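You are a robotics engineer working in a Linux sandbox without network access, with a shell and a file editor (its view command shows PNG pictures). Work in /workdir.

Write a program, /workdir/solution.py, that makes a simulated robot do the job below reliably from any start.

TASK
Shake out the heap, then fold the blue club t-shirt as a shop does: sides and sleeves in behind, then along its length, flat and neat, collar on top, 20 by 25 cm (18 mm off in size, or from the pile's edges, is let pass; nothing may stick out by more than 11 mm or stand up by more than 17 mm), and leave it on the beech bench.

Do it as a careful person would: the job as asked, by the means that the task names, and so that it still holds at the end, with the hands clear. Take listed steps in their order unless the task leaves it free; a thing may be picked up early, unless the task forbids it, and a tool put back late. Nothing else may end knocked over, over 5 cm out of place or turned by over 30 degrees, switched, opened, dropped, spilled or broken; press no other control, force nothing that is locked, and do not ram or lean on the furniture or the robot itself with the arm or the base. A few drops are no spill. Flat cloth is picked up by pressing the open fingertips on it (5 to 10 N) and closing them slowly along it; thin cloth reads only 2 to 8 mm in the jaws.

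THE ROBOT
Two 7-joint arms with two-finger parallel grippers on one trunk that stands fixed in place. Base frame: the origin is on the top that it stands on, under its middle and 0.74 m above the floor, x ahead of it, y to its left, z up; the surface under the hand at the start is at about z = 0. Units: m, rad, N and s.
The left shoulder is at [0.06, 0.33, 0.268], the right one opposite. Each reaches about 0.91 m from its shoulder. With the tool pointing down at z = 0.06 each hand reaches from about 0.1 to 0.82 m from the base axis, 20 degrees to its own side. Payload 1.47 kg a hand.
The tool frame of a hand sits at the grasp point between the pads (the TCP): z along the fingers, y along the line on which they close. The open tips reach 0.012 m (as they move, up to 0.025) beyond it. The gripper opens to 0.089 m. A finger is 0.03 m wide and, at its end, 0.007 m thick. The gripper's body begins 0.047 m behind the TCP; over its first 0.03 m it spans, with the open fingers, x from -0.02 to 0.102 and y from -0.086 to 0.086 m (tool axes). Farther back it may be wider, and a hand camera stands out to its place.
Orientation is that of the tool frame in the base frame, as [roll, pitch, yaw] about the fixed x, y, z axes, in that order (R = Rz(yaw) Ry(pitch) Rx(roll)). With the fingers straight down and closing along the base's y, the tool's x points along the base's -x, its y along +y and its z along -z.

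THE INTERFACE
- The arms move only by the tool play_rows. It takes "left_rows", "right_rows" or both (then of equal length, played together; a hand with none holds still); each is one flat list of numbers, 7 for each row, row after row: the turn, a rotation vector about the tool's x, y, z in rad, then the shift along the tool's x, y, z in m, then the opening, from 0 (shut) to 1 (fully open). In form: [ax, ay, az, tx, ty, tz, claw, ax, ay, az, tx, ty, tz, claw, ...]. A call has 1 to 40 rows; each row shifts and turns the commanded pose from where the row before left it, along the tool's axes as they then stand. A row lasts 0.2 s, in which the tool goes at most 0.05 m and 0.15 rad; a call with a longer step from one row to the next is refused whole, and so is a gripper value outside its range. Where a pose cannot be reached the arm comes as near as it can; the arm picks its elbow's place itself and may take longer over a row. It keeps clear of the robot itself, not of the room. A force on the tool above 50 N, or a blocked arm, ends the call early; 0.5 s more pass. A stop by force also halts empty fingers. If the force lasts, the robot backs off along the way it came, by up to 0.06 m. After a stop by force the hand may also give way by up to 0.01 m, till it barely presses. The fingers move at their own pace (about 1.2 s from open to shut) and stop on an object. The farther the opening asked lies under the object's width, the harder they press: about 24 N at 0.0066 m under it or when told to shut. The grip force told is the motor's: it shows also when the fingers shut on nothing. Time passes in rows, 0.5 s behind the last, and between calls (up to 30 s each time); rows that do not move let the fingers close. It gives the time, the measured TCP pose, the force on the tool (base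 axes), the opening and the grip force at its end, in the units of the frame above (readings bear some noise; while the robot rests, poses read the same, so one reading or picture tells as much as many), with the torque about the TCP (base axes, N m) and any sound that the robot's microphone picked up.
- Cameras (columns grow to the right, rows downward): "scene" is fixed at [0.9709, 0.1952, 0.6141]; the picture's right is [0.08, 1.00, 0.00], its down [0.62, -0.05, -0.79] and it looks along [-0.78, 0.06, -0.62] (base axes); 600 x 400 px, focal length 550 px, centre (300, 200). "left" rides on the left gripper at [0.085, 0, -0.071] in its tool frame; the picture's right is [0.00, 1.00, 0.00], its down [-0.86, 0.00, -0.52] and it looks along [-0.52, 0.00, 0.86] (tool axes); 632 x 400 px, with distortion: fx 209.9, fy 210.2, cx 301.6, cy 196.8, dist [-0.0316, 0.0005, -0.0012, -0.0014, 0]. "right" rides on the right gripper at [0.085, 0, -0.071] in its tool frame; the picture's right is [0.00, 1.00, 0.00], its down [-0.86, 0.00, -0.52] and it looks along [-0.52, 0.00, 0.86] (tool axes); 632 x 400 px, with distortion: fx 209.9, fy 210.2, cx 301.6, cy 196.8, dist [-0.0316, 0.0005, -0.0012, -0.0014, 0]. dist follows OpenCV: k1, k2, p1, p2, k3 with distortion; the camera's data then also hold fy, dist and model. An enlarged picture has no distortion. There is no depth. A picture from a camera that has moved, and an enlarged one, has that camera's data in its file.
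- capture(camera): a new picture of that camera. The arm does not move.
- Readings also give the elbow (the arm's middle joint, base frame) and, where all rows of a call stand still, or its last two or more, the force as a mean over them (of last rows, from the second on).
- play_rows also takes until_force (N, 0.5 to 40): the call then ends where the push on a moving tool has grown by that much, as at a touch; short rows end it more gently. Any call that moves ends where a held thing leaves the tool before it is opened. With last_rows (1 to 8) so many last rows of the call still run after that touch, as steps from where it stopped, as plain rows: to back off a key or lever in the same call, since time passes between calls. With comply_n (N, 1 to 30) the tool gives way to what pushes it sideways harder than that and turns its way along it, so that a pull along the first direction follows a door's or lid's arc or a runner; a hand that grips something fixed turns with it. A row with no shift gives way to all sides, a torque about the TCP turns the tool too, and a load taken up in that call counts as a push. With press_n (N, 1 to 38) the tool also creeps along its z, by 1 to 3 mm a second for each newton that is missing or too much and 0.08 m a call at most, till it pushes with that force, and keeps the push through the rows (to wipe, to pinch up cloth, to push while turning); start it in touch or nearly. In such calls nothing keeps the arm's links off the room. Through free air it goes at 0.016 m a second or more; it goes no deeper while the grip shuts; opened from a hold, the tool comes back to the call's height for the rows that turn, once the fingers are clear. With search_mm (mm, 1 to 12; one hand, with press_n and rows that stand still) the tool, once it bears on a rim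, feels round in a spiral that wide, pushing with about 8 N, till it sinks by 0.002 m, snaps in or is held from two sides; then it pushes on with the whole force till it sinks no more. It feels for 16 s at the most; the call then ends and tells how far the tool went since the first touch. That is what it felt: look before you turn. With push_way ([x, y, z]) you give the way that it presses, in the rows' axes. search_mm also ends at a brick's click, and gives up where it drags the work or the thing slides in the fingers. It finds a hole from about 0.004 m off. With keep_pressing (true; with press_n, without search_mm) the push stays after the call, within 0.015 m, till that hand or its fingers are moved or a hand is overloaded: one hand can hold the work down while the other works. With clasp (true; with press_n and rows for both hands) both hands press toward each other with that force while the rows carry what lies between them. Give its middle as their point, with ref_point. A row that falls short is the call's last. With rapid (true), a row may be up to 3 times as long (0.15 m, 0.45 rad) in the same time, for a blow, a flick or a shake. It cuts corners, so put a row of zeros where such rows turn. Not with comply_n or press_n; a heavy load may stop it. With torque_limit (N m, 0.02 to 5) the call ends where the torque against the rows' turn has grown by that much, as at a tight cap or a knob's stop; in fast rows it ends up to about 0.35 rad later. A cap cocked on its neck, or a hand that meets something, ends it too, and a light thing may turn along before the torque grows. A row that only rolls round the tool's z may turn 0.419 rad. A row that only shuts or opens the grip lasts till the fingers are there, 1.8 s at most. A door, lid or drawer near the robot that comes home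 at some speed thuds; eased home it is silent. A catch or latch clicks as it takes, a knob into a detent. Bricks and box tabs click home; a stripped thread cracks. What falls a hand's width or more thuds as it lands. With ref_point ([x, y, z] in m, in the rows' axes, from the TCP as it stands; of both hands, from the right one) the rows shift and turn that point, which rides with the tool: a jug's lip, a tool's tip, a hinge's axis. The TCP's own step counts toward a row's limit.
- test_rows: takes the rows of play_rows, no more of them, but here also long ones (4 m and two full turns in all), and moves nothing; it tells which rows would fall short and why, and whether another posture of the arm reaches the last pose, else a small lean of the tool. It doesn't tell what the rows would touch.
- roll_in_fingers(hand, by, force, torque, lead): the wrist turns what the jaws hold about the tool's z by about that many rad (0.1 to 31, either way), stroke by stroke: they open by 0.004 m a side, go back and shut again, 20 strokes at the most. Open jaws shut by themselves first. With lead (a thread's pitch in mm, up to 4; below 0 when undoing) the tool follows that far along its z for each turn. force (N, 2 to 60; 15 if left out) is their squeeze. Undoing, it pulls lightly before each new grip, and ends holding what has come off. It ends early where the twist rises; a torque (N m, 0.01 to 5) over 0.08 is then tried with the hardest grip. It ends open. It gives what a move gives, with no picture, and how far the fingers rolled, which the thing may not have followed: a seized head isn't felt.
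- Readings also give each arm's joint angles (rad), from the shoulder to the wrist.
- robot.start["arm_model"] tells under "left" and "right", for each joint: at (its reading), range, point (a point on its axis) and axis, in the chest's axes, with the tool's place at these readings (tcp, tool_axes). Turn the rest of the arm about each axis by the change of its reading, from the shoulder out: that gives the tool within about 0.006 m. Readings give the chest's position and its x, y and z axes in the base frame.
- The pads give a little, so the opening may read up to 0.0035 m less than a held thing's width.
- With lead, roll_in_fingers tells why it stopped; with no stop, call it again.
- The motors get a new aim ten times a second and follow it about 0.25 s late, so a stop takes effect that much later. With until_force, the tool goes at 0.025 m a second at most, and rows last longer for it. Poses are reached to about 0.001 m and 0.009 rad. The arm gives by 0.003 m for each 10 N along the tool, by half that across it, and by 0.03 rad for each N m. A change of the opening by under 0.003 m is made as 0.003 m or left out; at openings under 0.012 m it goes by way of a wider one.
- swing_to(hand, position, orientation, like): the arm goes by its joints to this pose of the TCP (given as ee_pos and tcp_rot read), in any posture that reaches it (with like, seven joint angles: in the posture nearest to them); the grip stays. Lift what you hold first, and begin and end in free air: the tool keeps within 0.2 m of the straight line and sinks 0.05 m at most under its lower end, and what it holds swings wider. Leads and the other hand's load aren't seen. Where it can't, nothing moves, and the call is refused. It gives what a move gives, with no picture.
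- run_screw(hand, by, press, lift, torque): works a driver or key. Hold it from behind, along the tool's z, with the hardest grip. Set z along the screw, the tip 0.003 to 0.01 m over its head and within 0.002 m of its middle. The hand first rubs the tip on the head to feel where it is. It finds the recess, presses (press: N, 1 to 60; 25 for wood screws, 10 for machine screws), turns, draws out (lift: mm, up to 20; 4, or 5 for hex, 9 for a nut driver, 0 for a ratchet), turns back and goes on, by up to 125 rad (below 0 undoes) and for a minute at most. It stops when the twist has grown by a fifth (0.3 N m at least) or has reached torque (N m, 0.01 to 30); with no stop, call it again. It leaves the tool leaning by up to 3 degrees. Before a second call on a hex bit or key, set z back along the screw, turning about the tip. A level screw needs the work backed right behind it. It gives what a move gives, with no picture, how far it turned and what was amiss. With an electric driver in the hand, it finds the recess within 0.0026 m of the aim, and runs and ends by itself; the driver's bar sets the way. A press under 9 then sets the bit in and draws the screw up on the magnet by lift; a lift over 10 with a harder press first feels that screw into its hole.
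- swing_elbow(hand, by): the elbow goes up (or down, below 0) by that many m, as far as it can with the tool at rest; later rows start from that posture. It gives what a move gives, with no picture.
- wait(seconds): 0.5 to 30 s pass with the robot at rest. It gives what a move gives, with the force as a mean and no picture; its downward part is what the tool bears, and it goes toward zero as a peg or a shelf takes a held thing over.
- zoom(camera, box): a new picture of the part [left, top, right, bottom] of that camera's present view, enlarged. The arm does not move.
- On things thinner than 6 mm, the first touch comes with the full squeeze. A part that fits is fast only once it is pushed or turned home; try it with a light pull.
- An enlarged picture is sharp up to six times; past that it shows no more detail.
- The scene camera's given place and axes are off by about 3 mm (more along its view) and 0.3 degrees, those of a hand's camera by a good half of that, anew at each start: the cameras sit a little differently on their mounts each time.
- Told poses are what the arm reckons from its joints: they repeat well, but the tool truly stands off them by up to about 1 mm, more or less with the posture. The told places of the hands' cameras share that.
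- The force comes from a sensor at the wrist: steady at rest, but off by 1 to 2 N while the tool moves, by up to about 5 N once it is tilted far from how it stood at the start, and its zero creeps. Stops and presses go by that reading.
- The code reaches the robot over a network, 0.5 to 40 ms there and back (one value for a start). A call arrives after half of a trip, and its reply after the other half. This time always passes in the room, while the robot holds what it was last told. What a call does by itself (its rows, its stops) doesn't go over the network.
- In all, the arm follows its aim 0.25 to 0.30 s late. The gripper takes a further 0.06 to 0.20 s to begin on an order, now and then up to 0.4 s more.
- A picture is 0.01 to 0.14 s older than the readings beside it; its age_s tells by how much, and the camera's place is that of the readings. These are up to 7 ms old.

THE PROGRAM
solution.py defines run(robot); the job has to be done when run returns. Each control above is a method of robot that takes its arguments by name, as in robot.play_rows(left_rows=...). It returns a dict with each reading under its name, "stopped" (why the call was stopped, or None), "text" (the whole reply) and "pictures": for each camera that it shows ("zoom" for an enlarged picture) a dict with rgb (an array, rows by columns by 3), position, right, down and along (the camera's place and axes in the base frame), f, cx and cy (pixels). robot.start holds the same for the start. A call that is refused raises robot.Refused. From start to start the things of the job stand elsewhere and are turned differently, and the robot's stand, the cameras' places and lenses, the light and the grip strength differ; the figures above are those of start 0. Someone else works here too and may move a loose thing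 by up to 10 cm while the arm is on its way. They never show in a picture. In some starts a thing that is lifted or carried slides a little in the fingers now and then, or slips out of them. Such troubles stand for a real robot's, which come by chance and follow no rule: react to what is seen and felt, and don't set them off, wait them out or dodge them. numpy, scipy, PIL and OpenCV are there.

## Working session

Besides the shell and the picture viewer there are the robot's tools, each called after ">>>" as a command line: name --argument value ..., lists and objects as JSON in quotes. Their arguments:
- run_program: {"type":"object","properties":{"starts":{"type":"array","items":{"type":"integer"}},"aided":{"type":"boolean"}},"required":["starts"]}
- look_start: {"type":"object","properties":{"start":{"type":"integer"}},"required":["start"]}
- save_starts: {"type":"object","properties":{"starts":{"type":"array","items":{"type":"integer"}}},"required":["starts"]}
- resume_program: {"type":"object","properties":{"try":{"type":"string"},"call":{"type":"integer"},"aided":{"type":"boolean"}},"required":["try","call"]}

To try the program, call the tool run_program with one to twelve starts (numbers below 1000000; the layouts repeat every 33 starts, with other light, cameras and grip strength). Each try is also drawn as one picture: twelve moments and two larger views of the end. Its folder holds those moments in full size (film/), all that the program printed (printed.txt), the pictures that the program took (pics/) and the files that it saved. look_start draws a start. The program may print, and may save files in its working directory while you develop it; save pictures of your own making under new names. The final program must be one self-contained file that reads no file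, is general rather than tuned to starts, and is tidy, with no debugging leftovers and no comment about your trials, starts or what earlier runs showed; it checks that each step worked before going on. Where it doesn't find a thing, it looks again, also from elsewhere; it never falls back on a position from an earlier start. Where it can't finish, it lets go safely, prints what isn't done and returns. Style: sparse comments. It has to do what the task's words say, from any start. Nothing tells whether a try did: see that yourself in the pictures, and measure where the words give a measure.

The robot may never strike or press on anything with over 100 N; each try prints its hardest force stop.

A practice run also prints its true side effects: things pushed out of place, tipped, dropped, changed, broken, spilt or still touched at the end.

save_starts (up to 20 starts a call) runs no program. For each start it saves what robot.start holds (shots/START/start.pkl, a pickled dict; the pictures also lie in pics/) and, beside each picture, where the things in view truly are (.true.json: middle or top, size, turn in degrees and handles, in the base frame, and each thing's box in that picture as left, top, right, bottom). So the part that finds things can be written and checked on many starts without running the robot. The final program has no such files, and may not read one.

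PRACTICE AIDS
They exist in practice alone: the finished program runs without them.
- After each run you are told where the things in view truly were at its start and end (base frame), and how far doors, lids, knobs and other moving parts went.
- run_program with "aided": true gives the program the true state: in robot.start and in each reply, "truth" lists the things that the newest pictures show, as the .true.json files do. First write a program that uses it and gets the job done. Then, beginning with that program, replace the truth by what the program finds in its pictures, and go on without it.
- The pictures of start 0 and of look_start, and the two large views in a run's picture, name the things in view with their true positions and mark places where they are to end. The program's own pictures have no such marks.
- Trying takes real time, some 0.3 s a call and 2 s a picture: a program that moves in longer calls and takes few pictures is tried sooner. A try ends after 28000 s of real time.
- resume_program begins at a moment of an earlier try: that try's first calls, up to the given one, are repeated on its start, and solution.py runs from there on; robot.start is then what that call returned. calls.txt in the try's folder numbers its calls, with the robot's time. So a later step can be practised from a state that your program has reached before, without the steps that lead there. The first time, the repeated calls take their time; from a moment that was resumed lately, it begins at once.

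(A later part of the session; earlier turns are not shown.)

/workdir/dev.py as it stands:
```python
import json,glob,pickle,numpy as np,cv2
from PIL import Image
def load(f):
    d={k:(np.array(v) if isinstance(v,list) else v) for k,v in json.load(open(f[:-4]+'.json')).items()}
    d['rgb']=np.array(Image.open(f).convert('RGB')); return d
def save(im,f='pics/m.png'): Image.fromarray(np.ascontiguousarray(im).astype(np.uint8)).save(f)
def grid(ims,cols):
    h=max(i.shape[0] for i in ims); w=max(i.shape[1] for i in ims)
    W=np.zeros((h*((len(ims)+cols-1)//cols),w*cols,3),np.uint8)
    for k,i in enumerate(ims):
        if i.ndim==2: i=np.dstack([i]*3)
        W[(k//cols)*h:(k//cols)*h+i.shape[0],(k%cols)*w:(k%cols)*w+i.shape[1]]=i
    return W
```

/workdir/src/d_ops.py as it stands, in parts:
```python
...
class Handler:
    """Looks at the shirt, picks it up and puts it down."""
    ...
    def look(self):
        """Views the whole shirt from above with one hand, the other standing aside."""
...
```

```bash
cd /workdir; cat src/d_ops.py
```

```text
PRESS = 7
EMPTY = 0.0007       # jaws narrower than this hold nothing


def airborne(hand, xy, z, yaw):
    return pose(xy, z, yaw, easy_lean(hand, xy, z))


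def resting(hand, turn=0.25):
    return pose(SHOULDER[hand] + 0.36 * way(turn * SIDE[hand]), 0.33, turn * SIDE[hand], claw=1)


def other(hand):
    return HANDS[hand == "left"]


class Handler:
    """Looks at the shirt, picks it up and puts it down."""

    def __init__(self, robot):
        self.arms = Arms(robot)
        self.bench, self.spot, self.held, self.barred = None, None, [], set()

    def survey(self):
        pics = []
        for x, y, lean in ((0.3, 0.15, 0.28), (0.42, 0.27, 0.45)):
            self.arms.travel({h: pose((x, y * s), 0.48, 0, (lean, 0), 1) for h, s in SIDE.items()})
            pics += [self.arms.picture(h) for h in HANDS]
        return pics

    def search(self):
        bench = Bench(self.survey())
        self.bench = self.bench or bench
        self.spot = bench.grid.points()[bench.shirt].mean(0)

    def view(self, hand):
        out = self.spot - SHOULDER[hand]
        xy = SHOULDER[hand] + unit(out) * np.clip(norm(out) - 0.03, 0.34, 0.52)
        if norm(xy) < 0.24:
            xy = np.array([np.sqrt(0.24 ** 2 - xy[1] ** 2), xy[1]])
        sight = self.spot - xy - 0.06 * unit(out)
        lean = 0.3 * unit(out) + unit(sight) * np.arctan2(norm(sight), 0.63)
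        goals = {other(hand): resting(other(hand)), hand: pose(xy, 0.51, heading(out), lean, 1)}
        if not self.arms.travel(goals):
            self.arms.travel({h: resting(h) for h in HANDS})
            self.arms.travel(goals)
        return self.arms.picture(hand)

    def look(self):
        """Views the whole shirt from above with one hand, the other standing aside."""
        arms, grid = self.arms, Grid(*WORLD, 0.004)
        if self.spot is None:
            self.search()
        for _ in range(3):
            hand = min(HANDS, key=lambda h: abs(norm(self.spot - SHOULDER[h]) - 0.45) + 3 * arm_strain(h, self.spot, 9))
            whole, self.spot = self.view(hand), None
            found = Shape.find(whole, grid)
            xy, near = grid.points()[found], morph(found, cv2.MORPH_DILATE, 3)
            self.spot = (xy.min(0) + xy.max(0)) / 2
            cut = near & (sample(past_fingers(whole), grid.pixels(whole)) == 0)
            if cut.sum() < 8:
                break
            note("  cut off", cut.sum())  # dev
            self.spot += 0.05 * unit(grid.points()[cut].mean(0) - self.spot)
        pixels = grid.pixels(whole)[near]
        low, size, tile = pixels.min(0), np.ptp(pixels, axis=0), np.array([142, 90])
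        count = np.ceil((size - 6) / (tile - 6)).astype(int)
        tiles = []
        for index in np.ndindex(*count):
            corner = low + size / 2 - tile / 2 + (index - (count - 1) / 2) * (tile - 6)
            corner = np.clip(corner, 0, np.array(whole["rgb"].shape[1::-1]) - tile)
            if ((pixels > corner + 3) & (pixels < corner + tile - 3)).all(1).any():
                tiles.append(arms.zoom(hand, [*corner, *(corner + tile)]))
        shape = Shape(whole, tiles)
        self.looks = getattr(self, "looks", 0) + 1  # dev
        pickle.dump((whole, tiles, getattr(arms, "truth", None)), open(f"look{self.looks:02d}.pkl", "wb"))  # dev
        note("LOOK", self.looks, arms.state["clock"], hand, "area", shape.area, [{k: v for k, v in t.items() if k in ("lies_open", "top_z", "own_corners", "neck") or k == "centre" and "tub" in t["name"]} for t in getattr(arms, "truth", [])])  # dev
        if self.bench.tub_moved([whole, arms.picture(other(hand))]):
            self.bench.add_tub(self.survey())
        return shape

    def poise(self, ways):
        """Takes the hands over their pinches; gives the ways as the arms can go them from there, or None."""
        arms = self.arms
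        for turned in turn_wrists(self.bench, ways)[:2]:
            goals = {h: resting(h, 0.9) for h in HANDS if h not in turned}
            goals.update({h: lifted(w[0], CLEAR_Z) for h, w in turned.items()})
            key = np.round(list(goals.values()), 2).tobytes()
            if key in self.barred:
                continue
            if not (arms.travel(goals) or arms.travel({h: resting(h) for h in HANDS}) and arms.travel(goals)):
                self.barred.add(key)
            elif arms.can(turned):
                return turned

    def pinch(self, poses, grips):
        arms = self.arms
        arms.move({h: [lifted(p, 0.03), p] for h, p in poses.items()})
        paths = {}
        for hand, grip in grips.items():
            p = arms.pose(hand)
            paths[hand] = [p] * 4 + [pose(p[:2] + grip.shift, p[2], p[3], p[4:6])]
        arms.play(paths, press_n=PRESS)
        self.check_hold(grips)

    def check_hold(self, hands):
        if min(self.arms.gap(h) for h in hands) < EMPTY:
            raise Trouble("the cloth is not in the fingers")

    def release(self, hands, wipe=np.zeros(2)):
        """Opens the fingers, drawing them along wipe so that the pinched ridge lies down, and lifts them clear."""
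        paths = {}
        for hand in hands:
            p = self.arms.pose(hand)
            paths[hand] = [pose(p[:2] + t * wipe, max(p[2], 0.025 * norm(p[4:6]) + 0.006, z), p[3], p[4:6], OPEN) for t, z in
                           ((0.25, 0), (0.5, 0), (0.75, 0), (1, 0), (1, 0.03), (1, 0.07), (1, 0.115), (1, CLEAR_Z))]
        self.arms.play(paths)

    def shake(self, ways, count):
        paths = self.arms.paths(ways, 0.08, 0.3)
        for path in paths.values():
            top = path[-1]
            low = lifted(top, top[2] - 0.09)
            path += [top] + [low, low, top, top] * count
        self.arms.play(paths, rapid=True)

    def cone_ways(self, hand, start):
        for _, end, behind, _ in plan_cone(self.bench, hand):
            yaw = heading(behind) + np.pi * round((start[3] - heading(behind)) / np.pi)
            toward = end + 0.25 * behind - start[:2]
            points = [start, airborne(hand, start[:2] + unit(toward) * min(0.1, norm(toward)), max(start[2], 0.25), start[3])]
            yield points + [airborne(hand, end + b * behind, z, yaw)
                            for b, z in ((0.46, 0.59), (0.25, 0.27), (0.04, 0.04), (0, 0.016))]

    def lay_cone(self, hand, points):
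        self.shake({hand: points[1:3]}, 2)
        self.arms.move({hand: points[3:]}, 0.055)
        self.release([hand])
        self.spot, self.held = points[3][:2], [points[-1][:2]]

    def cone(self, hand, grip):
        """Lifts the shirt by one point, shakes it out and trails it along the bench; False if out of reach."""
        for points in self.cone_ways(hand, grip.pose(hand)):
            note("  cone", hand, grip.xy, points[-1][:2])  # dev
            ways = self.poise({hand: points})
            if ways:
                self.pinch({hand: ways[hand][0]}, {hand: grip})
                self.lay_cone(hand, ways[hand])
                return True
        return False

    @staticmethod
    def carry_way(hold, place, hand, width, yaws=None):
        """One hand's way from its pinch: up, over to where the cloth is shaken, and down along the hold's path."""
        _, end, behind, across = place
        start, top = hold.grips[hand].pose(hand), hold.path[0][1]
        turn = wrap(heading(across) - heading(hold.line))
        middle = start[:2] - SIDE[hand] * hold.line / 2
        shaken = end + min(hold.path[0][0], top / 2) * behind
        steps = [(middle + share * (shaken - middle), z, share) for share, z in ((0.05, top / 2), (0.45, top + 0.02), (1, top + 0.04))]
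        steps += [(end + b * behind, z, 1) for b, z in hold.path]
        points = [start]
        for centre, z, share in steps:
            xy = centre + SIDE[hand] * width / 2 * way(heading(hold.line) + turn * share)
            p = airborne(hand, xy, z, start[3] + turn * share)
            points.append(lifted(p, max(z, 0.005 + 0.025 * norm(p[4:6]))))
        if yaws is not None:
            for p, yaw in zip(points, yaws):
                p[3] = yaw
        return points

    def carry(self, hold, places):
        """Lifts the shirt by two points and lays it down at the first place that the arms reach; False if none."""
        arms = self.arms
        for place in places:
            note("  carry", hold.name, *place)  # dev
            ways = self.poise({h: self.carry_way(hold, place, h, hold.span) for h in HANDS})
            if ways:
                break
        else:
            return False

        def spanning(width):
            return {h: self.carry_way(hold, place, h, width, [p[3] for p in ways[h]]) for h in HANDS}

        _, end, behind, across = place
        self.pinch({h: w[0] for h, w in ways.items()}, hold.grips)
        width = hold.span
        if hold.taut:
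            width = min(hold.span, norm(hold.line)) - 0.015
            arms.move({h: w[1:4] for h, w in spanning(width).items()}, 0.08)
            apart = across * (hold.span + 0.07 - width) / 2
            arms.move({h: [arms.pose(h) + np.r_[SIDE[h] * apart, np.zeros(5)]] for h in HANDS}, 0.005, until_force=2.5)
            width = norm(arms.pose("left")[:2] - arms.pose("right")[:2]) - 0.016
            note("  taut", hold.span, norm(hold.line), width + 0.016)  # dev
            self.shake({h: w[3:4] for h, w in spanning(width).items()}, hold.shakes)
        else:
            arms.move({h: w[1:4] for h, w in spanning(width).items()}, 0.04)
            if hold.shakes:
                self.shake({h: w[3:4] for h, w in spanning(width).items()}, hold.shakes)
        self.check_hold(HANDS)
        arms.picture("scene")  # dev
        ways = {h: [w[4], *w[4:]] for h, w in spanning(width).items()}
        if hold.name == "sides":  # dev
            arms.move({h: w[:3] for h, w in ways.items()}, 0.028)  # dev
            [arms.picture(c) for c in ("scene", "left", "right")]  # dev
            ways = {h: w[3:] for h, w in ways.items()}  # dev
        arms.move(ways, 0.045 if hold.taut else 0.028)
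        if not hold.taut: [arms.picture(c) for c in ("scene", "left", "right")]  # dev
        self.release(HANDS, -hold.wipe * behind)
        self.spot = end + np.max(np.array(hold.cloth)[:, 1]) / 2 * behind
        self.held, self.turned = [w[-1][:2] for w in ways.values()], wrap(heading(across) - heading(hold.line))
        return True

    def recover(self):
        """Puts down whatever is still held, and takes the hands clear."""
        arms = self.arms
        holding = [h for h in HANDS if arms.claw[h] < 0.1 and arms.gap(h) > EMPTY and arms.pose(h)[2] > 0.12]
        keeper = max(holding, key=arms.gap, default=None)
        try:
            self.release([h for h in HANDS if h != keeper])
            if keeper:
                arms.travel({other(keeper): resting(other(keeper), 0.9)})
                for points in self.cone_ways(keeper, arms.pose(keeper)):
                    if max(knock(self.bench, p) for p in points[1:]) < 0.01 and arms.can({keeper: points[1:]}):
                        return self.lay_cone(keeper, points)
                arms.move({keeper: [lifted(arms.pose(keeper), 0.12)]})
                self.release([keeper])
        except Trouble as trouble:
            note("recover:", str(trouble))  # dev
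            arms.open_hands()
```

```bash
cd /workdir; ls runs | tail -30; cut -c1-170 runs/012_start9/log.txt | sed -n 1,110p
```

```text
008_start0
008_start1
008_start12
008_start13
008_start2
008_start3
008_start4
008_start5
008_start6
008_start7
008_start8
008_start9
009_start0
010_start1
011_start0
011_start1
011_start13
011_start2
012_start0
012_start1
012_start12
012_start13
012_start14
012_start2
012_start3
012_start4
012_start5
012_start6
012_start7
012_start9
[0] variant {'wipe': 0.022}
[5]    swing 2.9 l [0.299, 0.15, 0.48, -0.001, 0.279, -0.002, 0.998] [0.6, -0.6, 0.1, 1.8, -0.1, 1.7, 0.7] 
[11]    swing 6.9 r [0.3, -0.149, 0.479, -0.004, 0.281, 0.0, 0.998] [0.6, -0.6, 0.1, 1.8, -0.1, 1.7, 0.7] 
[19]    swing 8.2 l [0.42, 0.27, 0.48, -0.002, 0.447, -0.003, 0.998] [0.2, -0.6, 0.0, 2.0, -0.1, 1.4, 0.2] 
[21]    swing 9.4 r [0.42, -0.27, 0.48, 0.005, 0.447, 0.006, 0.998] [0.2, -0.6, -0.0, 2.0, -0.1, 1.4, 0.2] 
[26] TUB 0.6085235 [0.332, -0.168] 154.0
[30]    swing 12.1 r [0.409, -0.42, 0.33, -0.25, 0.002, 0.0, 0.998] [-0.2, -0.4, -0.0, 2.1, -0.0, 1.5, 0.0] 
[32]    swing 13.4 l [0.472, 0.255, 0.51, -0.178, 0.247, -0.045, 0.998] [0.2, -0.2, -0.0, 1.5, -0.0, 1.7, 0.0] 
[36] LOOK 1 13.4 left area 0.031 [{}, {'top_z': 0.088, 'own_corners': [[0.453, 0.171, 0.002], [0.52, 0.22, 0.005], [0.574, 0.201, 0.001], [0.395, 0.213, 0.001]], 'lies_op
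[38]   tub check 0.5415859 0.5415859 [0.0, 0.004]
[38]   option cone 0.18 0 [0.383, 0.192] None
[38]   option cone 0.18 0 [0.383, 0.192] None
[38]   option cone 0.158 0 [0.576, 0.297] None
[38]   option cone 0.157 0 [0.563, 0.312] None
[38]   option cone 0.145 0 [0.59, 0.226] None
[38]   option cone 0.13 0 [0.576, 0.202] None
[39]   cone left [0.383, 0.192] [0.58, 0.105]
[44]    swing 16.5 r [0.285, -0.612, 0.33, -0.897, 0.002, -0.001, 0.998] [-0.9, -0.4, -0.0, 2.1, -0.0, 1.5, 0.0] 
[47]    swing 19.1 l [0.383, 0.192, 0.16, -2.227, 0.001, -0.001, 0.998] [0.7, -0.4, -0.3, 2.5, -0.1, 1.0, -1.7] 
[50]    play 20.6 1 {} l [0.384, 0.192, 0.16] 0.044 [-0.1, 0.1, 0.3] [0.7, -0.4, -0.3, 2.5, -0.1, 1.0, -1.7] 0.03 
[72]    play 22.1 4 {} l [0.382, 0.193, 0.008] 0.044 [-0.4, 0.1, -0.1] [0.7, 0.0, -0.3, 2.7, 0.0, 0.4, -1.8] 0.12 
[133]    play 24.3 5 {'press_n': 7} l [0.391, 0.196, 0.002] 0.006 [1.5, -1.8, 9.5] [0.7, 0.1, -0.3, 2.7, 0.1, 0.4, -1.9] 0.12 
[292]    play 28.8 19 {'rapid': True} l [0.52, 0.56, 0.587] 0.005 [0.7, 0.2, 0.8] [0.3, -0.0, -0.7, 1.1, -0.1, 1.5, -1.9] 0.1 
[400]    play 32.3 14 {'rapid': True} l [0.581, 0.106, 0.014] 0.005 [-0.4, 0.2, -0.3] [0.7, 0.6, -0.3, 1.8, 0.2, 0.8, -1.2] 0.23 
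[436]    play 35.0 8 {} l [0.581, 0.107, 0.16] 0.044 [-0.4, -0.1, -0.3] [0.7, 0.4, -0.3, 1.7, 0.1, 1.1, -1.1] 0.19 
[436] DID cone 35.0
[440]    swing 37.2 r [0.41, -0.419, 0.331, -0.251, 0.0, 0.002, 0.998] [-0.2, -0.4, -0.0, 2.1, 0.0, 1.5, 0.0] 
[444]    swing 39.3 l [0.517, 0.351, 0.51, 0.044, 0.255, 0.015, 0.5] [-0.0, -0.1, -0.0, 1.3, -0.0, 1.7, -0.0] 
[447]    play 40.6 1 {} l [0.518, 0.351, 0.51] 0.089 [0.2, 0.0, 0.6] [-0.0, -0.1, -0.0, 1.3, -0.0, 1.7, 0.0] 0.08 
[451] LOOK 2 40.6 left area 0.057 [{}, {'top_z': 0.063, 'own_corners': [[0.478, 0.392, 0.011], [0.617, 0.453, 0.001], [0.5, 0.468, 0.005], [0.574, 0.131, 0.012]], 'lies_o
[453]   tub check 0.44958532 0.44958532 [0.0, 0.004]
[453]   option cone 0.169 0 [0.639, 0.487] None
[453]   option cone 0.166 0 [0.493, 0.463] None
[453]   option cone 0.144 0 [0.537, 0.456] None
[453]   option cone 0.12 0 [0.499, 0.372] None
[453]   option cone 0.104 0 [0.63, 0.256] None
[453]   option cone 0.103 0 [0.617, 0.217] None
[453]   cone left [0.639, 0.487] [0.58, 0.105]
[458]    swing 43.8 r [0.284, -0.612, 0.33, -0.902, 0.001, -0.003, 0.998] [-0.9, -0.4, -0.0, 2.1, -0.0, 1.5, 0.0] 
[464]    swing 46.9 l [0.64, 0.487, 0.16, -1.853, 0.003, -0.001, 1.0] [-0.3, 0.5, 0.0, 1.5, -0.0, 1.1, -2.1] 
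[468]    play 48.4 1 {} l [0.639, 0.487, 0.16] 0.044 [-0.3, -0.2, 0.1] [-0.3, 0.5, 0.0, 1.5, -0.0, 1.1, -2.1] 0.23 
[479]    play 49.7 4 {} l [0.639, 0.487, 0.008] 0.044 [-0.3, -0.2, 0.6] [-0.3, 0.7, 0.0, 1.7, -0.0, 0.8, -2.1] 0.28 
[547]    play 52.0 5 {'press_n': 7} l [0.639, 0.481, 0.003] 0.007 [-2.3, 1.1, 9.0] [-0.3, 0.7, 0.0, 1.7, -0.0, 0.8, -2.1] 0.28 
[681]    play 56.4 18 {'rapid': True} l [0.52, 0.563, 0.584] 0.006 [0.7, 0.0, 0.5] [-0.3, -0.0, -0.1, 1.1, -0.0, 1.5, -1.9] 0.1 
[789]    play 59.8 14 {'rapid': True} l [0.58, 0.105, 0.016] 0.006 [-0.4, 0.7, 1.6] [0.2, 0.6, 0.2, 1.8, -0.2, 0.8, -0.9] 0.26 
[864]    play 63.5 8 {} l [0.579, 0.105, 0.159] 0.044 [-0.2, 0.1, 0.1] [0.2, 0.4, 0.3, 1.7, -0.1, 1.1, -1.0] 0.21 
[864] DID cone 63.5
[868]    swing 65.7 r [0.409, -0.419, 0.33, -0.253, -0.002, 0.002, 0.998] [-0.2, -0.4, -0.0, 2.1, -0.0, 1.5, 0.0] 
[873]    swing 68.3 l [0.518, 0.351, 0.509, 0.042, 0.255, 0.012, 0.5] [-0.1, -0.1, 0.0, 1.3, 0.0, 1.7, -0.0] 
[876]    play 70.5 1 {} l [0.518, 0.352, 0.511] 0.089 [0.0, 0.1, 0.4] [-0.1, -0.1, 0.0, 1.3, 0.0, 1.7, -0.0] 0.08 
[880] LOOK 3 70.5 left area 0.06 [{}, {'top_z': 0.056, 'own_corners': [[0.523, 0.35, 0.024], [0.554, 0.109, 0.022], [0.531, 0.275, 0.048], [0.582, 0.414, 0.006]], 'lies_o
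[882]   tub check 0.44359216 0.44359216 [0.0, 0.004]
[882]   option cone 0.176 0 [0.573, 0.418] None
[882]   option cone 0.163 0 [0.619, 0.403] None
[882]   option cone 0.144 0 [0.679, 0.342] None
[882]   option cone 0.136 0 [0.468, 0.322] None
[882]   option cone 0.129 0 [0.451, 0.304] None
[882]   option cone 0.128 0 [0.529, 0.329] None
[882]   cone left [0.573, 0.418] [0.58, 0.105]
[885]    swing 73.0 r [0.284, -0.613, 0.33, -0.899, 0.002, -0.001, 0.998] [-0.9, -0.4, -0.0, 2.1, -0.0, 1.5, 0.0] 
[889]    swing 75.1 l [0.573, 0.418, 0.159, -1.084, -0.001, -0.001, 1.0] [-0.1, 0.2, -0.0, 1.9, 0.0, 1.0, -1.3] 
[892]    play 76.6 1 {} l [0.573, 0.418, 0.16] 0.044 [-0.2, -0.2, 0.0] [-0.1, 0.2, -0.0, 1.9, 0.0, 1.0, -1.3] 0.17 
[902]    play 77.9 4 {} l [0.573, 0.418, 0.009] 0.044 [0.0, -0.2, 0.6] [-0.2, 0.5, -0.0, 2.0, 0.0, 0.6, -1.3] 0.23 
[957]    play 80.1 5 {'press_n': 7} l [0.58, 0.413, 0.003] 0.005 [1.0, 1.2, 7.3] [-0.1, 0.5, -0.0, 2.0, 0.0, 0.6, -1.2] 0.24 
[1065]    play 84.7 18 {'rapid': True} l [0.525, 0.563, 0.586] 0.004 [0.6, 0.0, 0.7] [-0.2, -0.0, -0.2, 1.1, -0.0, 1.5, -1.9] 0.1 
[1138]    play 88.0 14 {'rapid': True} l [0.578, 0.105, 0.016] 0.004 [0.1, 0.4, 0.9] [0.3, 0.6, 0.1, 1.8, -0.1, 0.7, -1.0] 0.25 
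[1180]    play 91.6 8 {} l [0.578, 0.105, 0.159] 0.044 [-0.1, 0.0, 0.3] [0.3, 0.4, 0.2, 1.7, -0.1, 1.1, -1.0] 0.2 
[1180] DID cone 91.6
[1184]    swing 93.0 r [0.41, -0.419, 0.33, -0.251, -0.0, -0.002, 0.998] [-0.3, -0.4, 0.0, 2.1, 0.0, 1.5, -0.0] 
[1188]    swing 95.6 l [0.518, 0.351, 0.509, 0.047, 0.251, 0.013, 0.5] [0.1, -0.1, -0.1, 1.3, -0.0, 1.7, 0.0] 
[1190]    play 97.9 1 {} l [0.518, 0.352, 0.51] 0.089 [0.2, 0.0, 0.5] [0.1, -0.1, -0.1, 1.3, -0.0, 1.7, 0.0] 0.08 
[1194] LOOK 4 97.9 left area 0.059 [{}, {'top_z': 0.063, 'own_corners': [[0.473, 0.307, 0.002], [0.581, 0.478, 0.005], [0.466, 0.434, 0.014], [0.582, 0.065, 0.025]], 'lie
[1196]   tub check 0.4422058 0.4422058 [0.0, 0.004]
[1196]   option cone 0.164 0 [0.586, 0.475] None
[1196]   option cone 0.154 0 [0.452, 0.408] None
[1196]   option cone 0.148 0 [0.468, 0.419] None
[1196]   option cone 0.101 0 [0.59, 0.051] None
[1196]   option cone 0.101 0 [0.59, 0.051] None
[1196]   option cone 0.1 0 [0.603, 0.152] None
[1197]   cone left [0.586, 0.475] [0.58, 0.105]
[1200]    swing 101.0 r [0.285, -0.611, 0.33, -0.899, 0.004, -0.002, 0.998] [-0.9, -0.4, -0.0, 2.1, -0.0, 1.5, 0.0] 
[1202]    swing 102.5 l [0.586, 0.475, 0.16, 0.899, -0.0, 0.0, 1.0] [-0.2, 0.3, -0.0, 1.8, 0.0, 1.1, 0.6] 
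[1204]    play 103.8 1 {} l [0.586, 0.475, 0.16] 0.044 [-0.4, -0.2, 0.2] [-0.2, 0.3, -0.0, 1.8, 0.0, 1.1, 0.6] 0.19 
[1212]    play 105.1 4 {} l [0.588, 0.474, 0.009] 0.044 [-0.7, -0.2, 0.5] [-0.2, 0.5, -0.0, 1.9, 0.0, 0.7, 0.6] 0.25 
[1265]    play 107.6 5 {'press_n': 7} l [0.584, 0.468, 0.005] 0.009 [-0.6, -0.8, 6.9] [-0.2, 0.5, -0.0, 2.0, 0.0, 0.7, 0.6] 0.25 
[1387]    play 111.9 18 {'rapid': True} l [0.521, 0.562, 0.586] 0.008 [0.6, 0.0, 0.6] [-0.3, -0.0, -0.2, 1.1, -0.0, 1.5, 1.2] 0.1 
[1489]    play 115.4 14 {'rapid': True} l [0.581, 0.104, 0.016] 0.008 [-0.3, 0.6, 1.1] [0.3, 0.6, 0.2, 1.8, -0.1, 0.7, 2.2] 0.25 
[1541]    play 118.3 8 {} l [0.581, 0.104, 0.161] 0.044 [0.0, -0.1, 0.3] [0.2, 0.4, 0.2, 1.7, -0.1, 1.1, 2.2] 0.21 
[1541] DID cone 118.3
[1544]    swing 119.7 r [0.41, -0.418, 0.329, -0.251, -0.0, -0.002, 0.998] [-0.2, -0.4, -0.0, 2.1, -0.0, 1.5, 0.0] 
[1549]    swing 122.8 l [0.517, 0.352, 0.51, 0.049, 0.253, 0.016, 0.5] [-0.1, -0.1, 0.1, 1.3, 0.0, 1.7, -0.0] 
[1551]    play 124.3 1 {} l [0.518, 0.351, 0.51] 0.088 [0.0, -0.1, 0.4] [-0.1, -0.1, 0.1, 1.3, 0.0, 1.7, -0.0] 0.08 
[1554] LOOK 5 124.3 left area 0.062 [{}, {'top_z': 0.052, 'own_corners': [[0.606, 0.365, 0.017], [0.576, 0.107, 0.022], [0.46, 0.33, 0.026], [0.592, 0.468, 0.009]], 'lies
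[1556]   tub check 0.44556516 0.44556516 [0.0, 0.004]
[1558]   tee 0.585 False 0.0
[1558]   option cone 0.18 0 [0.597, 0.472] None
[1558]   option cone 0.143 0 [0.627, 0.425] None
[1558]   option cone 0.128 0 [0.469, 0.361] None
[1558]   option cone 0.125 0 [0.647, 0.365] None
[1558]   option cone 0.122 0 [0.461, 0.324] None
[1558]   option top 0.111 0.068 [0.624, 0.429] [-0.1, 0.451] [0.64, 0.194] [0.135, 0.44]
[1558]   cone left [0.597, 0.472] [0.58, 0.105]
[1564]    swing 129.0 r [0.284, -0.613, 0.33, -0.9, 0.0, 0.003, 0.998] [-0.9, -0.4, -0.0, 2.1, -0.0, 1.5, 0.0] 
[1569]    swing 132.0 l [0.597, 0.472, 0.16, -1.794, 0.002, -0.0, 1.0] [-0.3, 0.3, 0.0, 1.8, -0.0, 1.1, -2.1] 
[1572]    play 133.3 1 {} l [0.597, 0.472, 0.16] 0.044 [-0.2, -0.1, 0.2] [-0.3, 0.3, 0.0, 1.8, -0.0, 1.1, -2.1] 0.2 
[1580]    play 134.6 4 {} l [0.597, 0.472, 0.009] 0.044 [0.2, 0.0, 0.6] [-0.3, 0.5, 0.0, 1.9, -0.0, 0.7, -2.0] 0.25 
[1620]    play 136.9 5 {'press_n': 7} l [0.598, 0.466, 0.002] 0.012 [-1.6, -0.2, 9.1] [-0.3, 0.6, 0.0, 1.9, -0.0, 0.7, -2.0] 0.25 
[1714]    play 141.4 18 {'rapid': True} l [0.518, 0.561, 0.585] 0.006 [0.5, -0.1, 0.4] [-0.3, -0.1, -0.2, 1.2, -0.0, 1.5, -1.9] 0.09 
[1790]    play 144.9 14 {'rapid': True} l [0.579, 0.102, 0.017] 0.005 [-0.4, 0.1, 0.1] [0.2, 0.6, 0.2, 1.8, -0.2, 0.8, -0.9] 0.26 
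[1827]    play 147.6 8 {} l [0.58, 0.103, 0.16] 0.044 [-0.2, -0.1, -0.1] [0.2, 0.4, 0.3, 1.7, -0.1, 1.1, -1.0] 0.21 
```

```bash
cd /workdir; cat src/kin.py; cat lib.py; cat t_mock.py; wc -l mock.py; python3 -c "
import pickle,numpy as np
s=pickle.load(open('shots/0/start.pkl','rb'))
import json
m=s['arm_model']
for h in m:
    print(h); print(json.dumps(m[h],default=lambda x:np.round(x,4).tolist())[:2500])
"
```

```text
class Arm:
    def __init__(self, model, chest):
        self.q0 = np.array(model["at"])
        self.lim = np.array(model["range"])
        self.pt = np.array(model["point"]) + chest
        self.ax = np.array([unit(a) for a in model["axis"]])
        self.tcp = np.array(model["tcp"]) + chest
        self.R = Rot.from_matrix(np.array(model["tool_axes"]).T).as_matrix()
        self.K = np.array([np.cross(np.eye(3), a) for a in self.ax])
        self.K2 = self.K @ self.K

    def fk(self, q):
        d = (q - self.q0)[:, None, None]
        turns = np.eye(3) + np.sin(d) * self.K + (1 - np.cos(d)) * self.K2
        R, t = np.eye(3), np.zeros(3)
        pts, axs = np.empty((7, 3)), np.empty((7, 3))
        for i in range(7):
            pts[i], axs[i] = R @ self.pt[i] + t, R @ self.ax[i]
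            R = R @ turns[i]
            t = pts[i] - R @ self.pt[i]
        return R @ self.tcp + t, R @ self.R, pts, axs

    def ik(self, p, R, q, rest=None, steps=60, margin=0.08):
        q = np.array(q, float)
        for i in range(steps):
            p0, R0, pts, axs = self.fk(q)
            e = np.r_[p - p0, 0.3 * cv2.Rodrigues(R @ R0.T)[0].ravel()]
            err = np.linalg.norm(e)
            if err < 5e-4 and (rest is None or i > steps // 3):
                break
            J = np.vstack([np.cross(axs, p0 - pts).T, 0.3 * axs.T])
            Ji = J.T @ np.linalg.inv(J @ J.T + 3e-4 * np.eye(6))
            dq = Ji @ e
            if rest is not None and i < steps * 2 // 3:
                dq += 0.2 * (np.eye(7) - Ji @ J) @ (rest - q)
            q = np.clip(q + dq / max(1, np.abs(dq).max() / 0.4), self.lim[:, 0] + margin, self.lim[:, 1] - margin)
        return q, err
from dev import *
import sys,time,os
SRC=''.join(open(f'src/{f}.py').read() for f in ('a_base','b_see','b_tee','c_plan','c_hold','d_ops','e_main'))
exec(SRC.replace('open("log.txt", "a")','open("/tmp/log.txt","w")').replace('open(f"look','open(f"/tmp/look'))
def survey_pics(d): return [load(f) for f in [f for f in sorted(glob.glob(d+'/pics/*.png')) if not f.split('/')[-1].startswith('000') and 'zoom' not in f and 'scene' not in f][:4]]
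def shirt(T): return ([t for t in T or [] if "t-shirt" in t["name"]] or [None])[0]
def getshape(f):
    whole,tiles,T=pickle.load(open(f,'rb'))[:3]
    return Shape(whole,tiles),shirt(T)
def canvas(s,px,span=0.72):
    mid=(s.outline.min(0)+s.outline.max(0))/2
    g=Grid(mid-span/2,mid+span/2,span/px)
    i=s.grid.index(g.points()).astype(np.float32); k=span/px/s.grid.cell
    im=cv2.remap(cv2.GaussianBlur(s.rgb,(0,0),max(k/3,.3)),i[...,1],i[...,0],cv2.INTER_LINEAR,borderValue=(90,90,90))
    im=np.ascontiguousarray(np.clip((im/255)**0.7*255,0,255).astype(np.uint8)[::-1,::-1])
    return im,lambda p: tuple(int(x) for x in (np.array(g.shape)-1-g.index(np.array(p[:2])))[::-1])
# follows each operation geometrically, to check the planner and the face logic
from lib import *
from mock import Mock
import random
LOGO=[(np.array([(-.07,.257),(.07,.257),(.07,.281),(-.07,.281)]),(235,235,240))]
def poly(r,uv): return r.o+np.asarray(uv)@r.M
def paint(r,xy):
    m=np.zeros((2000,2000,3),np.uint8); m[:]=(200,170,120)
    I=lambda p:((p+1)*1000).astype(np.int32)
    cv2.fillPoly(m,[I(poly(r,r.P))],(40,70,150))
    if r.pr and np.linalg.det(r.M)>0:
        for u in np.arange(-.07,.07,.007): cv2.line(m,I(poly(r,(u,.257))),I(poly(r,(u,.281))),(235,235,240),3)
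        for u in (-.028,.028):
            for v in (-.028,.028): cv2.circle(m,I(poly(r,(u,.349+v))),20,(230,140,40),6)
    i=np.clip((xy+1)*1000,0,1999).astype(int)
    return m[i[...,1],i[...,0]]
def put(r,pl,pr,L,R,behind,inner):
    e=unit(pl-pr); n=perp(e)*np.sign(dot(perp(e),inner-pl))
    r.M=np.array([e,n]).T@np.array([unit(L-R),behind]); r.o=(L+R)/2-(pl+pr)/2@r.M
def go(run_,st,seed):
    rng=random.Random(seed); r=Mock(run_,st,paint); f=Folder(r); f.variant={'wipe':.03}; f.search(); B=f.bench; B.tub_moved=lambda p:False
    r.P=np.array([way(a)*(.08+.03*(k%2)) for k,a in enumerate(np.arange(0,6.28,.628)+rng.random())]); r.M=np.eye(2); r.o=f.spot; r.pr=False
    frames=[]
    def frame(txt,pts):
        v=np.ascontiguousarray(np.dstack([B.solid*120,B.free*120,B.free*0]).astype(np.uint8)); P=lambda p: tuple(int(x) for x in B.grid.index(p)[::-1])
        cv2.fillPoly(v,[np.array([P(p) for p in poly(r,r.P)])],(90,130,255) if np.linalg.det(r.M)>0 else (40,60,160))
        for p,c in zip(pts,((255,255,255),(255,255,0),(255,255,255),(255,255,0))): cv2.circle(v,P(p),3,c,-1 if len(pts)<3 or p is pts[2] or p is pts[3] else 1)
        v=np.ascontiguousarray(v[::-1,::-1][20:215,50:310]); cv2.putText(v,txt,(2,12),0,.45,(255,255,255),1); frames.append(v)
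    lc=f.lay_cone
    def lay_cone(hand,pts):
        lc(hand,pts); b=unit(pts[2][:2]-pts[-1][:2]); r.M=np.array([-perp(b),b]); r.o=pts[-1][:2]; r.P=np.array([(0,-.02),(.06,.25),(.06,.4),(0,.5),(-.06,.4),(-.06,.25)]); r.pr=False; frame(f'{st} cone',[pts[0][:2]])
    f.lay_cone=lay_cone; c=f.carry
    def carry(hold,places):
        if not c(hold,places): return False
        L,R=f.held; behind=perp(unit(L-R)); behind=behind*np.sign(dot(behind,f.spot-L)); G=hold.grips
        own=[(g.xy-r.o)@np.linalg.inv(r.M) for g in G.values()]
        if hold.name=='blind':
            s=rng.choice((1,-1)); ends=[HEM*[s,1]+[-.01*s,.02],SLEEVE*[-s,1]+[.03*s,-.01]]; rng.shuffle(ends)
            put(r,*ends,L,R,behind,SLEEVE*[s,1]); r.P=np.array([HEM,ARMPIT,CUFF,SLEEVE,SEAM,(.066,.478),COLLAR,NECK,COLLAR*[-1,1],(-.066,.478),SEAM*[-1,1],SLEEVE*[-1,1]])*[s,1]; r.pr=True
        elif hold.name=='sides':
            put(r,*own,L-CREST*behind,R-CREST*behind,behind,np.array([0,.25])); r.P=np.c_[np.clip(TEE[:,0],-.1,.1),TEE[:,1]]
        elif hold.name=='half':
            put(r,*own,L-CREST*behind,R-CREST*behind,behind,np.array([0,.45])); v=own[0][1]; r.P=np.array([(-.1,v),(.1,v),(.1,2*v),(-.1,2*v)])
        else: put(r,*own,L,R,behind,np.array([0,.25])); r.P=TEE
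        frame(f'{hold.name} {places[0][0]:.2f}',[G['left'].xy,G['right'].xy,L,R]); return True
    f.carry=carry
    t=time.time(); ok=f.work(); print(st,seed,ok,len(frames),r.st['clock'],round(time.time()-t),flush=True)
    return (frames+[frames[0]*0]*7)[:7]
ims=[]
for a in sys.argv[1:]:
    st,seed=map(int,a.split(':')); ims+=go(f'runs/008_start{st}',st,seed)
save(grid(ims,7))
57 mock.py
left
{"at": [-0.5716, -0.32777, 0.1124, 2.23926, 0.03787, 1.23011, 2.66372], "range": [[-3.05433, 3.05433], [-2.02458, 2.05949], [-3.05433, 3.05433], [-0.05236, 3.15905], [-3.05433, 3.05433], [-1.65806, 3.10669], [-3.05433, 3.05433]], "point": [[0.06, 0.33, 0.0], [0.06, 0.33, 0.0], [-0.0193, 0.279, 0.2774], [0.0254, 0.3007, 0.2942], [0.3363, 0.4585, 0.2522], [0.3363, 0.4585, 0.2522], [0.4036, 0.4934, 0.1551]], "axis": [[0.0, 0.0, -1.0], [-0.541, 0.841, 0.0], [0.2708, 0.1742, -0.9467], [-0.4483, 0.8932, 0.0361], [-0.8364, -0.4333, 0.3357], [-0.4599, 0.888, 0.0004], [0.0016, 0.0004, 1.0]], "slides": [false, false, false, false, false, false, false], "tcp": [0.4034, 0.4933, 0.0053], "tool_axes": [[-1.0, 0.0, 0.0016], [0.0, 1.0, -0.0004], [-0.0016, -0.0004, -1.0]]}
right
{"at": [0.5332, 0.17314, 0.18832, 1.66853, -0.03351, 1.30271, -2.41344], "range": [[-3.05433, 3.05433], [-2.02458, 2.05949], [-3.05433, 3.05433], [-0.05236, 3.15905], [-3.05433, 3.05433], [-1.65806, 3.10669], [-3.05433, 3.05433]], "point": [[0.06, -0.33, 0.0], [0.06, -0.33, 0.0], [0.1035, -0.3043, 0.2887], [0.1422, -0.2701, 0.2798], [0.4059, -0.0387, 0.2639], [0.4059, -0.0387, 0.2639], [0.4627, 0.0119, 0.1669]], "axis": [[0.0, 0.0, 1.0], [-0.5083, 0.8612, 0.0], [0.1483, 0.0875, 0.9851], [-0.6582, 0.7522, 0.0322], [0.7201, 0.6414, -0.2645], [-0.6652, 0.7467, -0.0001], [0.0004, 0.0002, -1.0]], "slides": [false, false, false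, false, false, false, false], "tcp": [0.4627, 0.0119, 0.0171], "tool_axes": [[-1.0, 0.0005, -0.0004], [0.0005, 1.0, 0.0002], [0.0004, 0.0002, -1.0]]}
```

```bash
cd /workdir; cat t_map.py; cat mock.py; python3 - <<'E'
import json,glob
for st in (0,1,2,3,6,10,19,23,25,26,32):
    f=glob.glob(f'shots/{st}/pics/*scene*.true.json')
    T=json.load(open(f[0]))
    T=T if isinstance(T,list) else T.get('things',T)
    print(st,[(t['name'][:12],[round(x,3) for x in t.get('centre',t.get('top',[]))],t.get('size'),t.get('turn_deg',t.get('yaw_deg'))) for t in T])
print(T)
E
```

```text
from lib import *
def true_bench(s):
    s%=33
    if s in (0,9,12,13,14,16,18,20,21,28): return np.array([(-.177,-.405),(.673,-.405),(.673,.875),(-.177,.875)])
    if s in (2,3,6,10,19,23,25,26,32):
        a,b=way(np.radians(-45)),way(np.radians(45)); return np.array([np.array([.009,-.153])+i*.64*a+j*.425*b for i,j in ((1,1),(1,-1),(-1,-1),(-1,1))])
    return np.array([(-.073,-.775),(.777,-.775),(.777,.505),(-.073,.505)])
if __name__=='__main__':
    ims=[]
    for d in [d for a in sys.argv[1:] for d in sorted(glob.glob(a))]:
        t=time.time(); B=Bench(survey_pics(d)); dt=time.time()-t
        v=np.dstack([B.solid*150+(B.wall_field<0)*100,B.free*200,B.shirt*255]).astype(np.uint8)
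        cv2.polylines(v,[np.rint(B.grid.index(true_bench(int(d.split('start')[1])))[:,::-1]).astype(np.int32)],True,(255,255,255),1)
        v=np.ascontiguousarray(v[::-1,::-1]); cv2.putText(v,d[5:],(2,12),0,.45,(255,255,255),1)
        ims+=[v]
    print(dt)
    save(grid(ims,4))
"""kinematic stand-in robot, only to catch python errors"""
from dev import *
import sys
from scipy.spatial.transform import Rotation as Ro
class Refused(Exception): pass
class Mock:
    Refused=Refused
    def __init__(s,run,start,paint):
        s.start=pickle.load(open(f'shots/{start}/start.pkl','rb'))
        s.st={k:v for k,v in s.start.items() if k!='pictures'}
        s.survey=[load(f) for f in sorted(glob.glob(run+'/pics/*.png')) if not f.split('/')[-1].startswith('000') and 'zoom' not in f and 'scene' not in f][:4]
        s.paint=paint; s.n=0; s.yaw={}
        for h,sg in (('left',1),('right',-1)):
            p=np.array(s.st[h+'_ee_pos']); s.yaw[h]=np.arctan2(p[1]-.33*sg,p[0]-.06)+sg*s.st[h+'_joint angles'][6]
    def fr(s,h): return np.array(s.st[h+'_ee_pos']),Ro.from_euler('xyz',s.st[h+'_tcp_rot']).as_matrix()
    def reply(s,**k):
        d=dict(s.st); d.update(stopped=None,text='',pictures={}); d.update(k); return d
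    def play_rows(s,left_rows=None,right_rows=None,rapid=False,**o):
        for h,rows,sg in (('left',left_rows,1),('right',right_rows,-1)):
            if rows is None: continue
            rows=np.array(rows).reshape(-1,7); assert len(rows)<=40 and np.isfinite(rows).all()
            p,R=s.fr(h)
            for r in rows:
                k=3 if rapid else 1
                assert np.linalg.norm(r[:3])<=.15*k+1e-6 and np.linalg.norm(r[3:6])<=.05*k+1e-6,(h,r)
                assert 0<=r[6]<=1
                p=p+R@r[3:6]; s.yaw[h]+=(R@r[:3])[2]; R=R@Ro.from_rotvec(r[:3]).as_matrix()
            s.st[h+'_ee_pos']=list(p); s.st[h+'_tcp_rot']=list(Ro.from_matrix(R).as_euler('xyz'))
            s.st[h+'_finger_gap']=max(rows[-1,6]*.089,.002)
            s.st[h+'_joint angles']=[0,-.3,0,1.9,0,1.4,sg*(s.yaw[h]-np.arctan2(p[1]-.33*sg,p[0]-.06))]
        s.st['clock']+=.2*len(left_rows or right_rows)/7+.5
        return s.reply()
    def test_rows(s,**k): return s.reply()
    def wait(s,seconds): s.st['clock']+=seconds; return s.reply()
    def swing_to(s,hand,position,orientation,like):
        s.st[hand+'_ee_pos']=list(position); s.st[hand+'_tcp_rot']=list(orientation); s.st[hand+'_joint angles']=list(like); sg=1 if hand=='left' else -1
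        assert abs(like[6])<3.05
        s.yaw[hand]=np.arctan2(position[1]-.33*sg,position[0]-.06)+sg*like[6]; s.st['clock']+=2.5
        return s.reply()
    def swing_elbow(s,**k): return s.reply()
    def cam(s,h):
        p,R=s.fr(h)
        return dict(position=p+R@[.085,0,-.071],right=R@[0,1.,0],down=R@[-.856,0,-.517],along=R@[-.517,0,.856],f=210.,cx=301.6,cy=196.8)
    def render(s,c):
        v,u=np.indices((400,632))+.5
        d=c['along']+((u-c['cx'])/c['f'])[...,None]*c['right']+((v-c['cy'])/c['f'])[...,None]*c['down']
        t=(0.004-c['position'][2])/np.minimum(d[...,2],-1e-3)
        c['rgb']=s.paint(s,(c['position']+t[...,None]*d)[...,:2]); return c
    def capture(s,camera):
        if camera!='scene' and s.survey: pic=s.survey.pop(0)
        else: s.n+=1; pic=s.render(s.cam('left' if camera=='scene' else camera))
        return s.reply(pictures={camera:pic},**({'truth':s.truth} if hasattr(s,'truth') else {}))
    def zoom(s,camera,box):
        assert box[0]>=0 and box[1]>=0 and box[2]<=632 and box[3]<=400,box
        c=s.cam(camera); k=min(632/(box[2]-box[0]),400/(box[3]-box[1]))
        c.update(f=210*k,cx=316+(301.6-(box[0]+box[2])/2)*k,cy=200+(196.8-(box[1]+box[3])/2)*k)
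        return s.reply(pictures={'zoom':s.render(c)})
0 [('beech bench', [0.248, 0.235, 0.0], [1.28, 0.85], None), ('blue club t-', [0.516, 0.24, 0.032], None, None), ('landing pad', [0.293, 0.663, 0.024], None, None), ('shirt tub', [0.375, -0.159, 0.043], [0.3, 0.23, 0.085], None)]
1 [('beech bench', [0.352, -0.135, 0.0], [1.28, 0.85], None), ('blue club t-', [0.108, -0.142, 0.03], None, None), ('landing pad', [0.307, -0.563, 0.024], None, None), ('shirt tub', [0.368, 0.315, 0.043], [0.3, 0.23, 0.085], None)]
2 [('beech bench', [0.009, -0.153, 0.0], [1.28, 0.85], None), ('blue club t-', [0.197, 0.035, 0.032], None, None)]
3 [('beech bench', [0.009, -0.153, 0.0], [1.28, 0.85], None), ('blue club t-', [0.18, 0.05, 0.032], None, None)]
6 [('blue club t-', [0.19, 0.015, 0.032], None, None)]
10 [('blue club t-', [0.172, 0.031, 0.03], None, None)]
19 [('blue club t-', [0.184, 0.035, 0.03], None, None), ('shirt tub', [0.358, -0.465, 0.043], [0.3, 0.23, 0.085], None)]
23 [('beech bench', [0.009, -0.153, 0.0], [1.28, 0.85], None), ('blue club t-', [0.175, 0.012, 0.032], None, None)]
25 [('beech bench', [0.009, -0.153, 0.0], [1.28, 0.85], None), ('blue club t-', [0.18, 0.037, 0.03], None, None)]
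26 [('beech bench', [0.009, -0.153, 0.0], [1.28, 0.85], None), ('blue club t-', [0.173, 0.034, 0.03], None, None)]
32 [('beech bench', [0.009, -0.153, 0.0], [1.28, 0.85], None), ('blue club t-', [0.173, 0.028, 0.03], None, None)]
[{'name': 'beech bench', 'top': [0.009, -0.153, 0.0], 'size': [1.28, 0.85], 'yaw': -45.0}, {'name': 'blue club t-shirt', 'centre': [0.173, 0.028, 0.03], 'corners': [[0.29, 0.031, 0.006], [0.14, 0.122, 0.009], [0.053, 0.087, 0.015], [0.198, -0.075, 0.012]], 'top_z': 0.088, 'own_corners': [[0.093, 0.022, 0.002], [0.172, -0.003, 0.005], [0.19, -0.057, 0.001], [0.091, 0.094, 0.001]], 'lies_open': 0.18, 'neck': [0.273, 0.037, 0.009], 'box': [256, 247, 380, 352]}]
```

```bash
cd /workdir; cat src/a_base.py src/b_see.py src/b_tee.py src/c_plan.py src/c_hold.py src/d_ops.py > solution.py; cat >> solution.py <<'E'


def run(robot):
    h = Handler(robot)
    h.look()
E
ls runs/012_start3 runs/012_start3/film; ls runs/*.png | tail -3
```

```text
runs/012_start3:
calls.txt
film
film.png
log.txt
look01.pkl
look01_230.png
look02.pkl
look02_230.png
look03.pkl
look03_230.png
look04.pkl
look04_230.png
look05.pkl
look05_230.png
look06.pkl
look06_230.png
look07.pkl
look07_230.png
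look08.pkl
look08_230.png
look09.pkl
look09_230.png
look10.pkl
look10_230.png
look11.pkl
look11_230.png
look12.pkl
look12_230.png
look13.pkl
look13_230.png
look14.pkl
look14_230.png
look15.pkl
look15_230.png
look16.pkl
look16_230.png
pics
printed.txt
solution.py

runs/012_start3/film:
00_0s.png
01_25s.png
02_50s.png
03_75s.png
04_101s.png
05_130s.png
06_156s.png
07_200s.png
08_251s.png
09_299s.png
10_372s.png
11_458s.pngls: cannot access 'runs/*.png': No such file or directory
```

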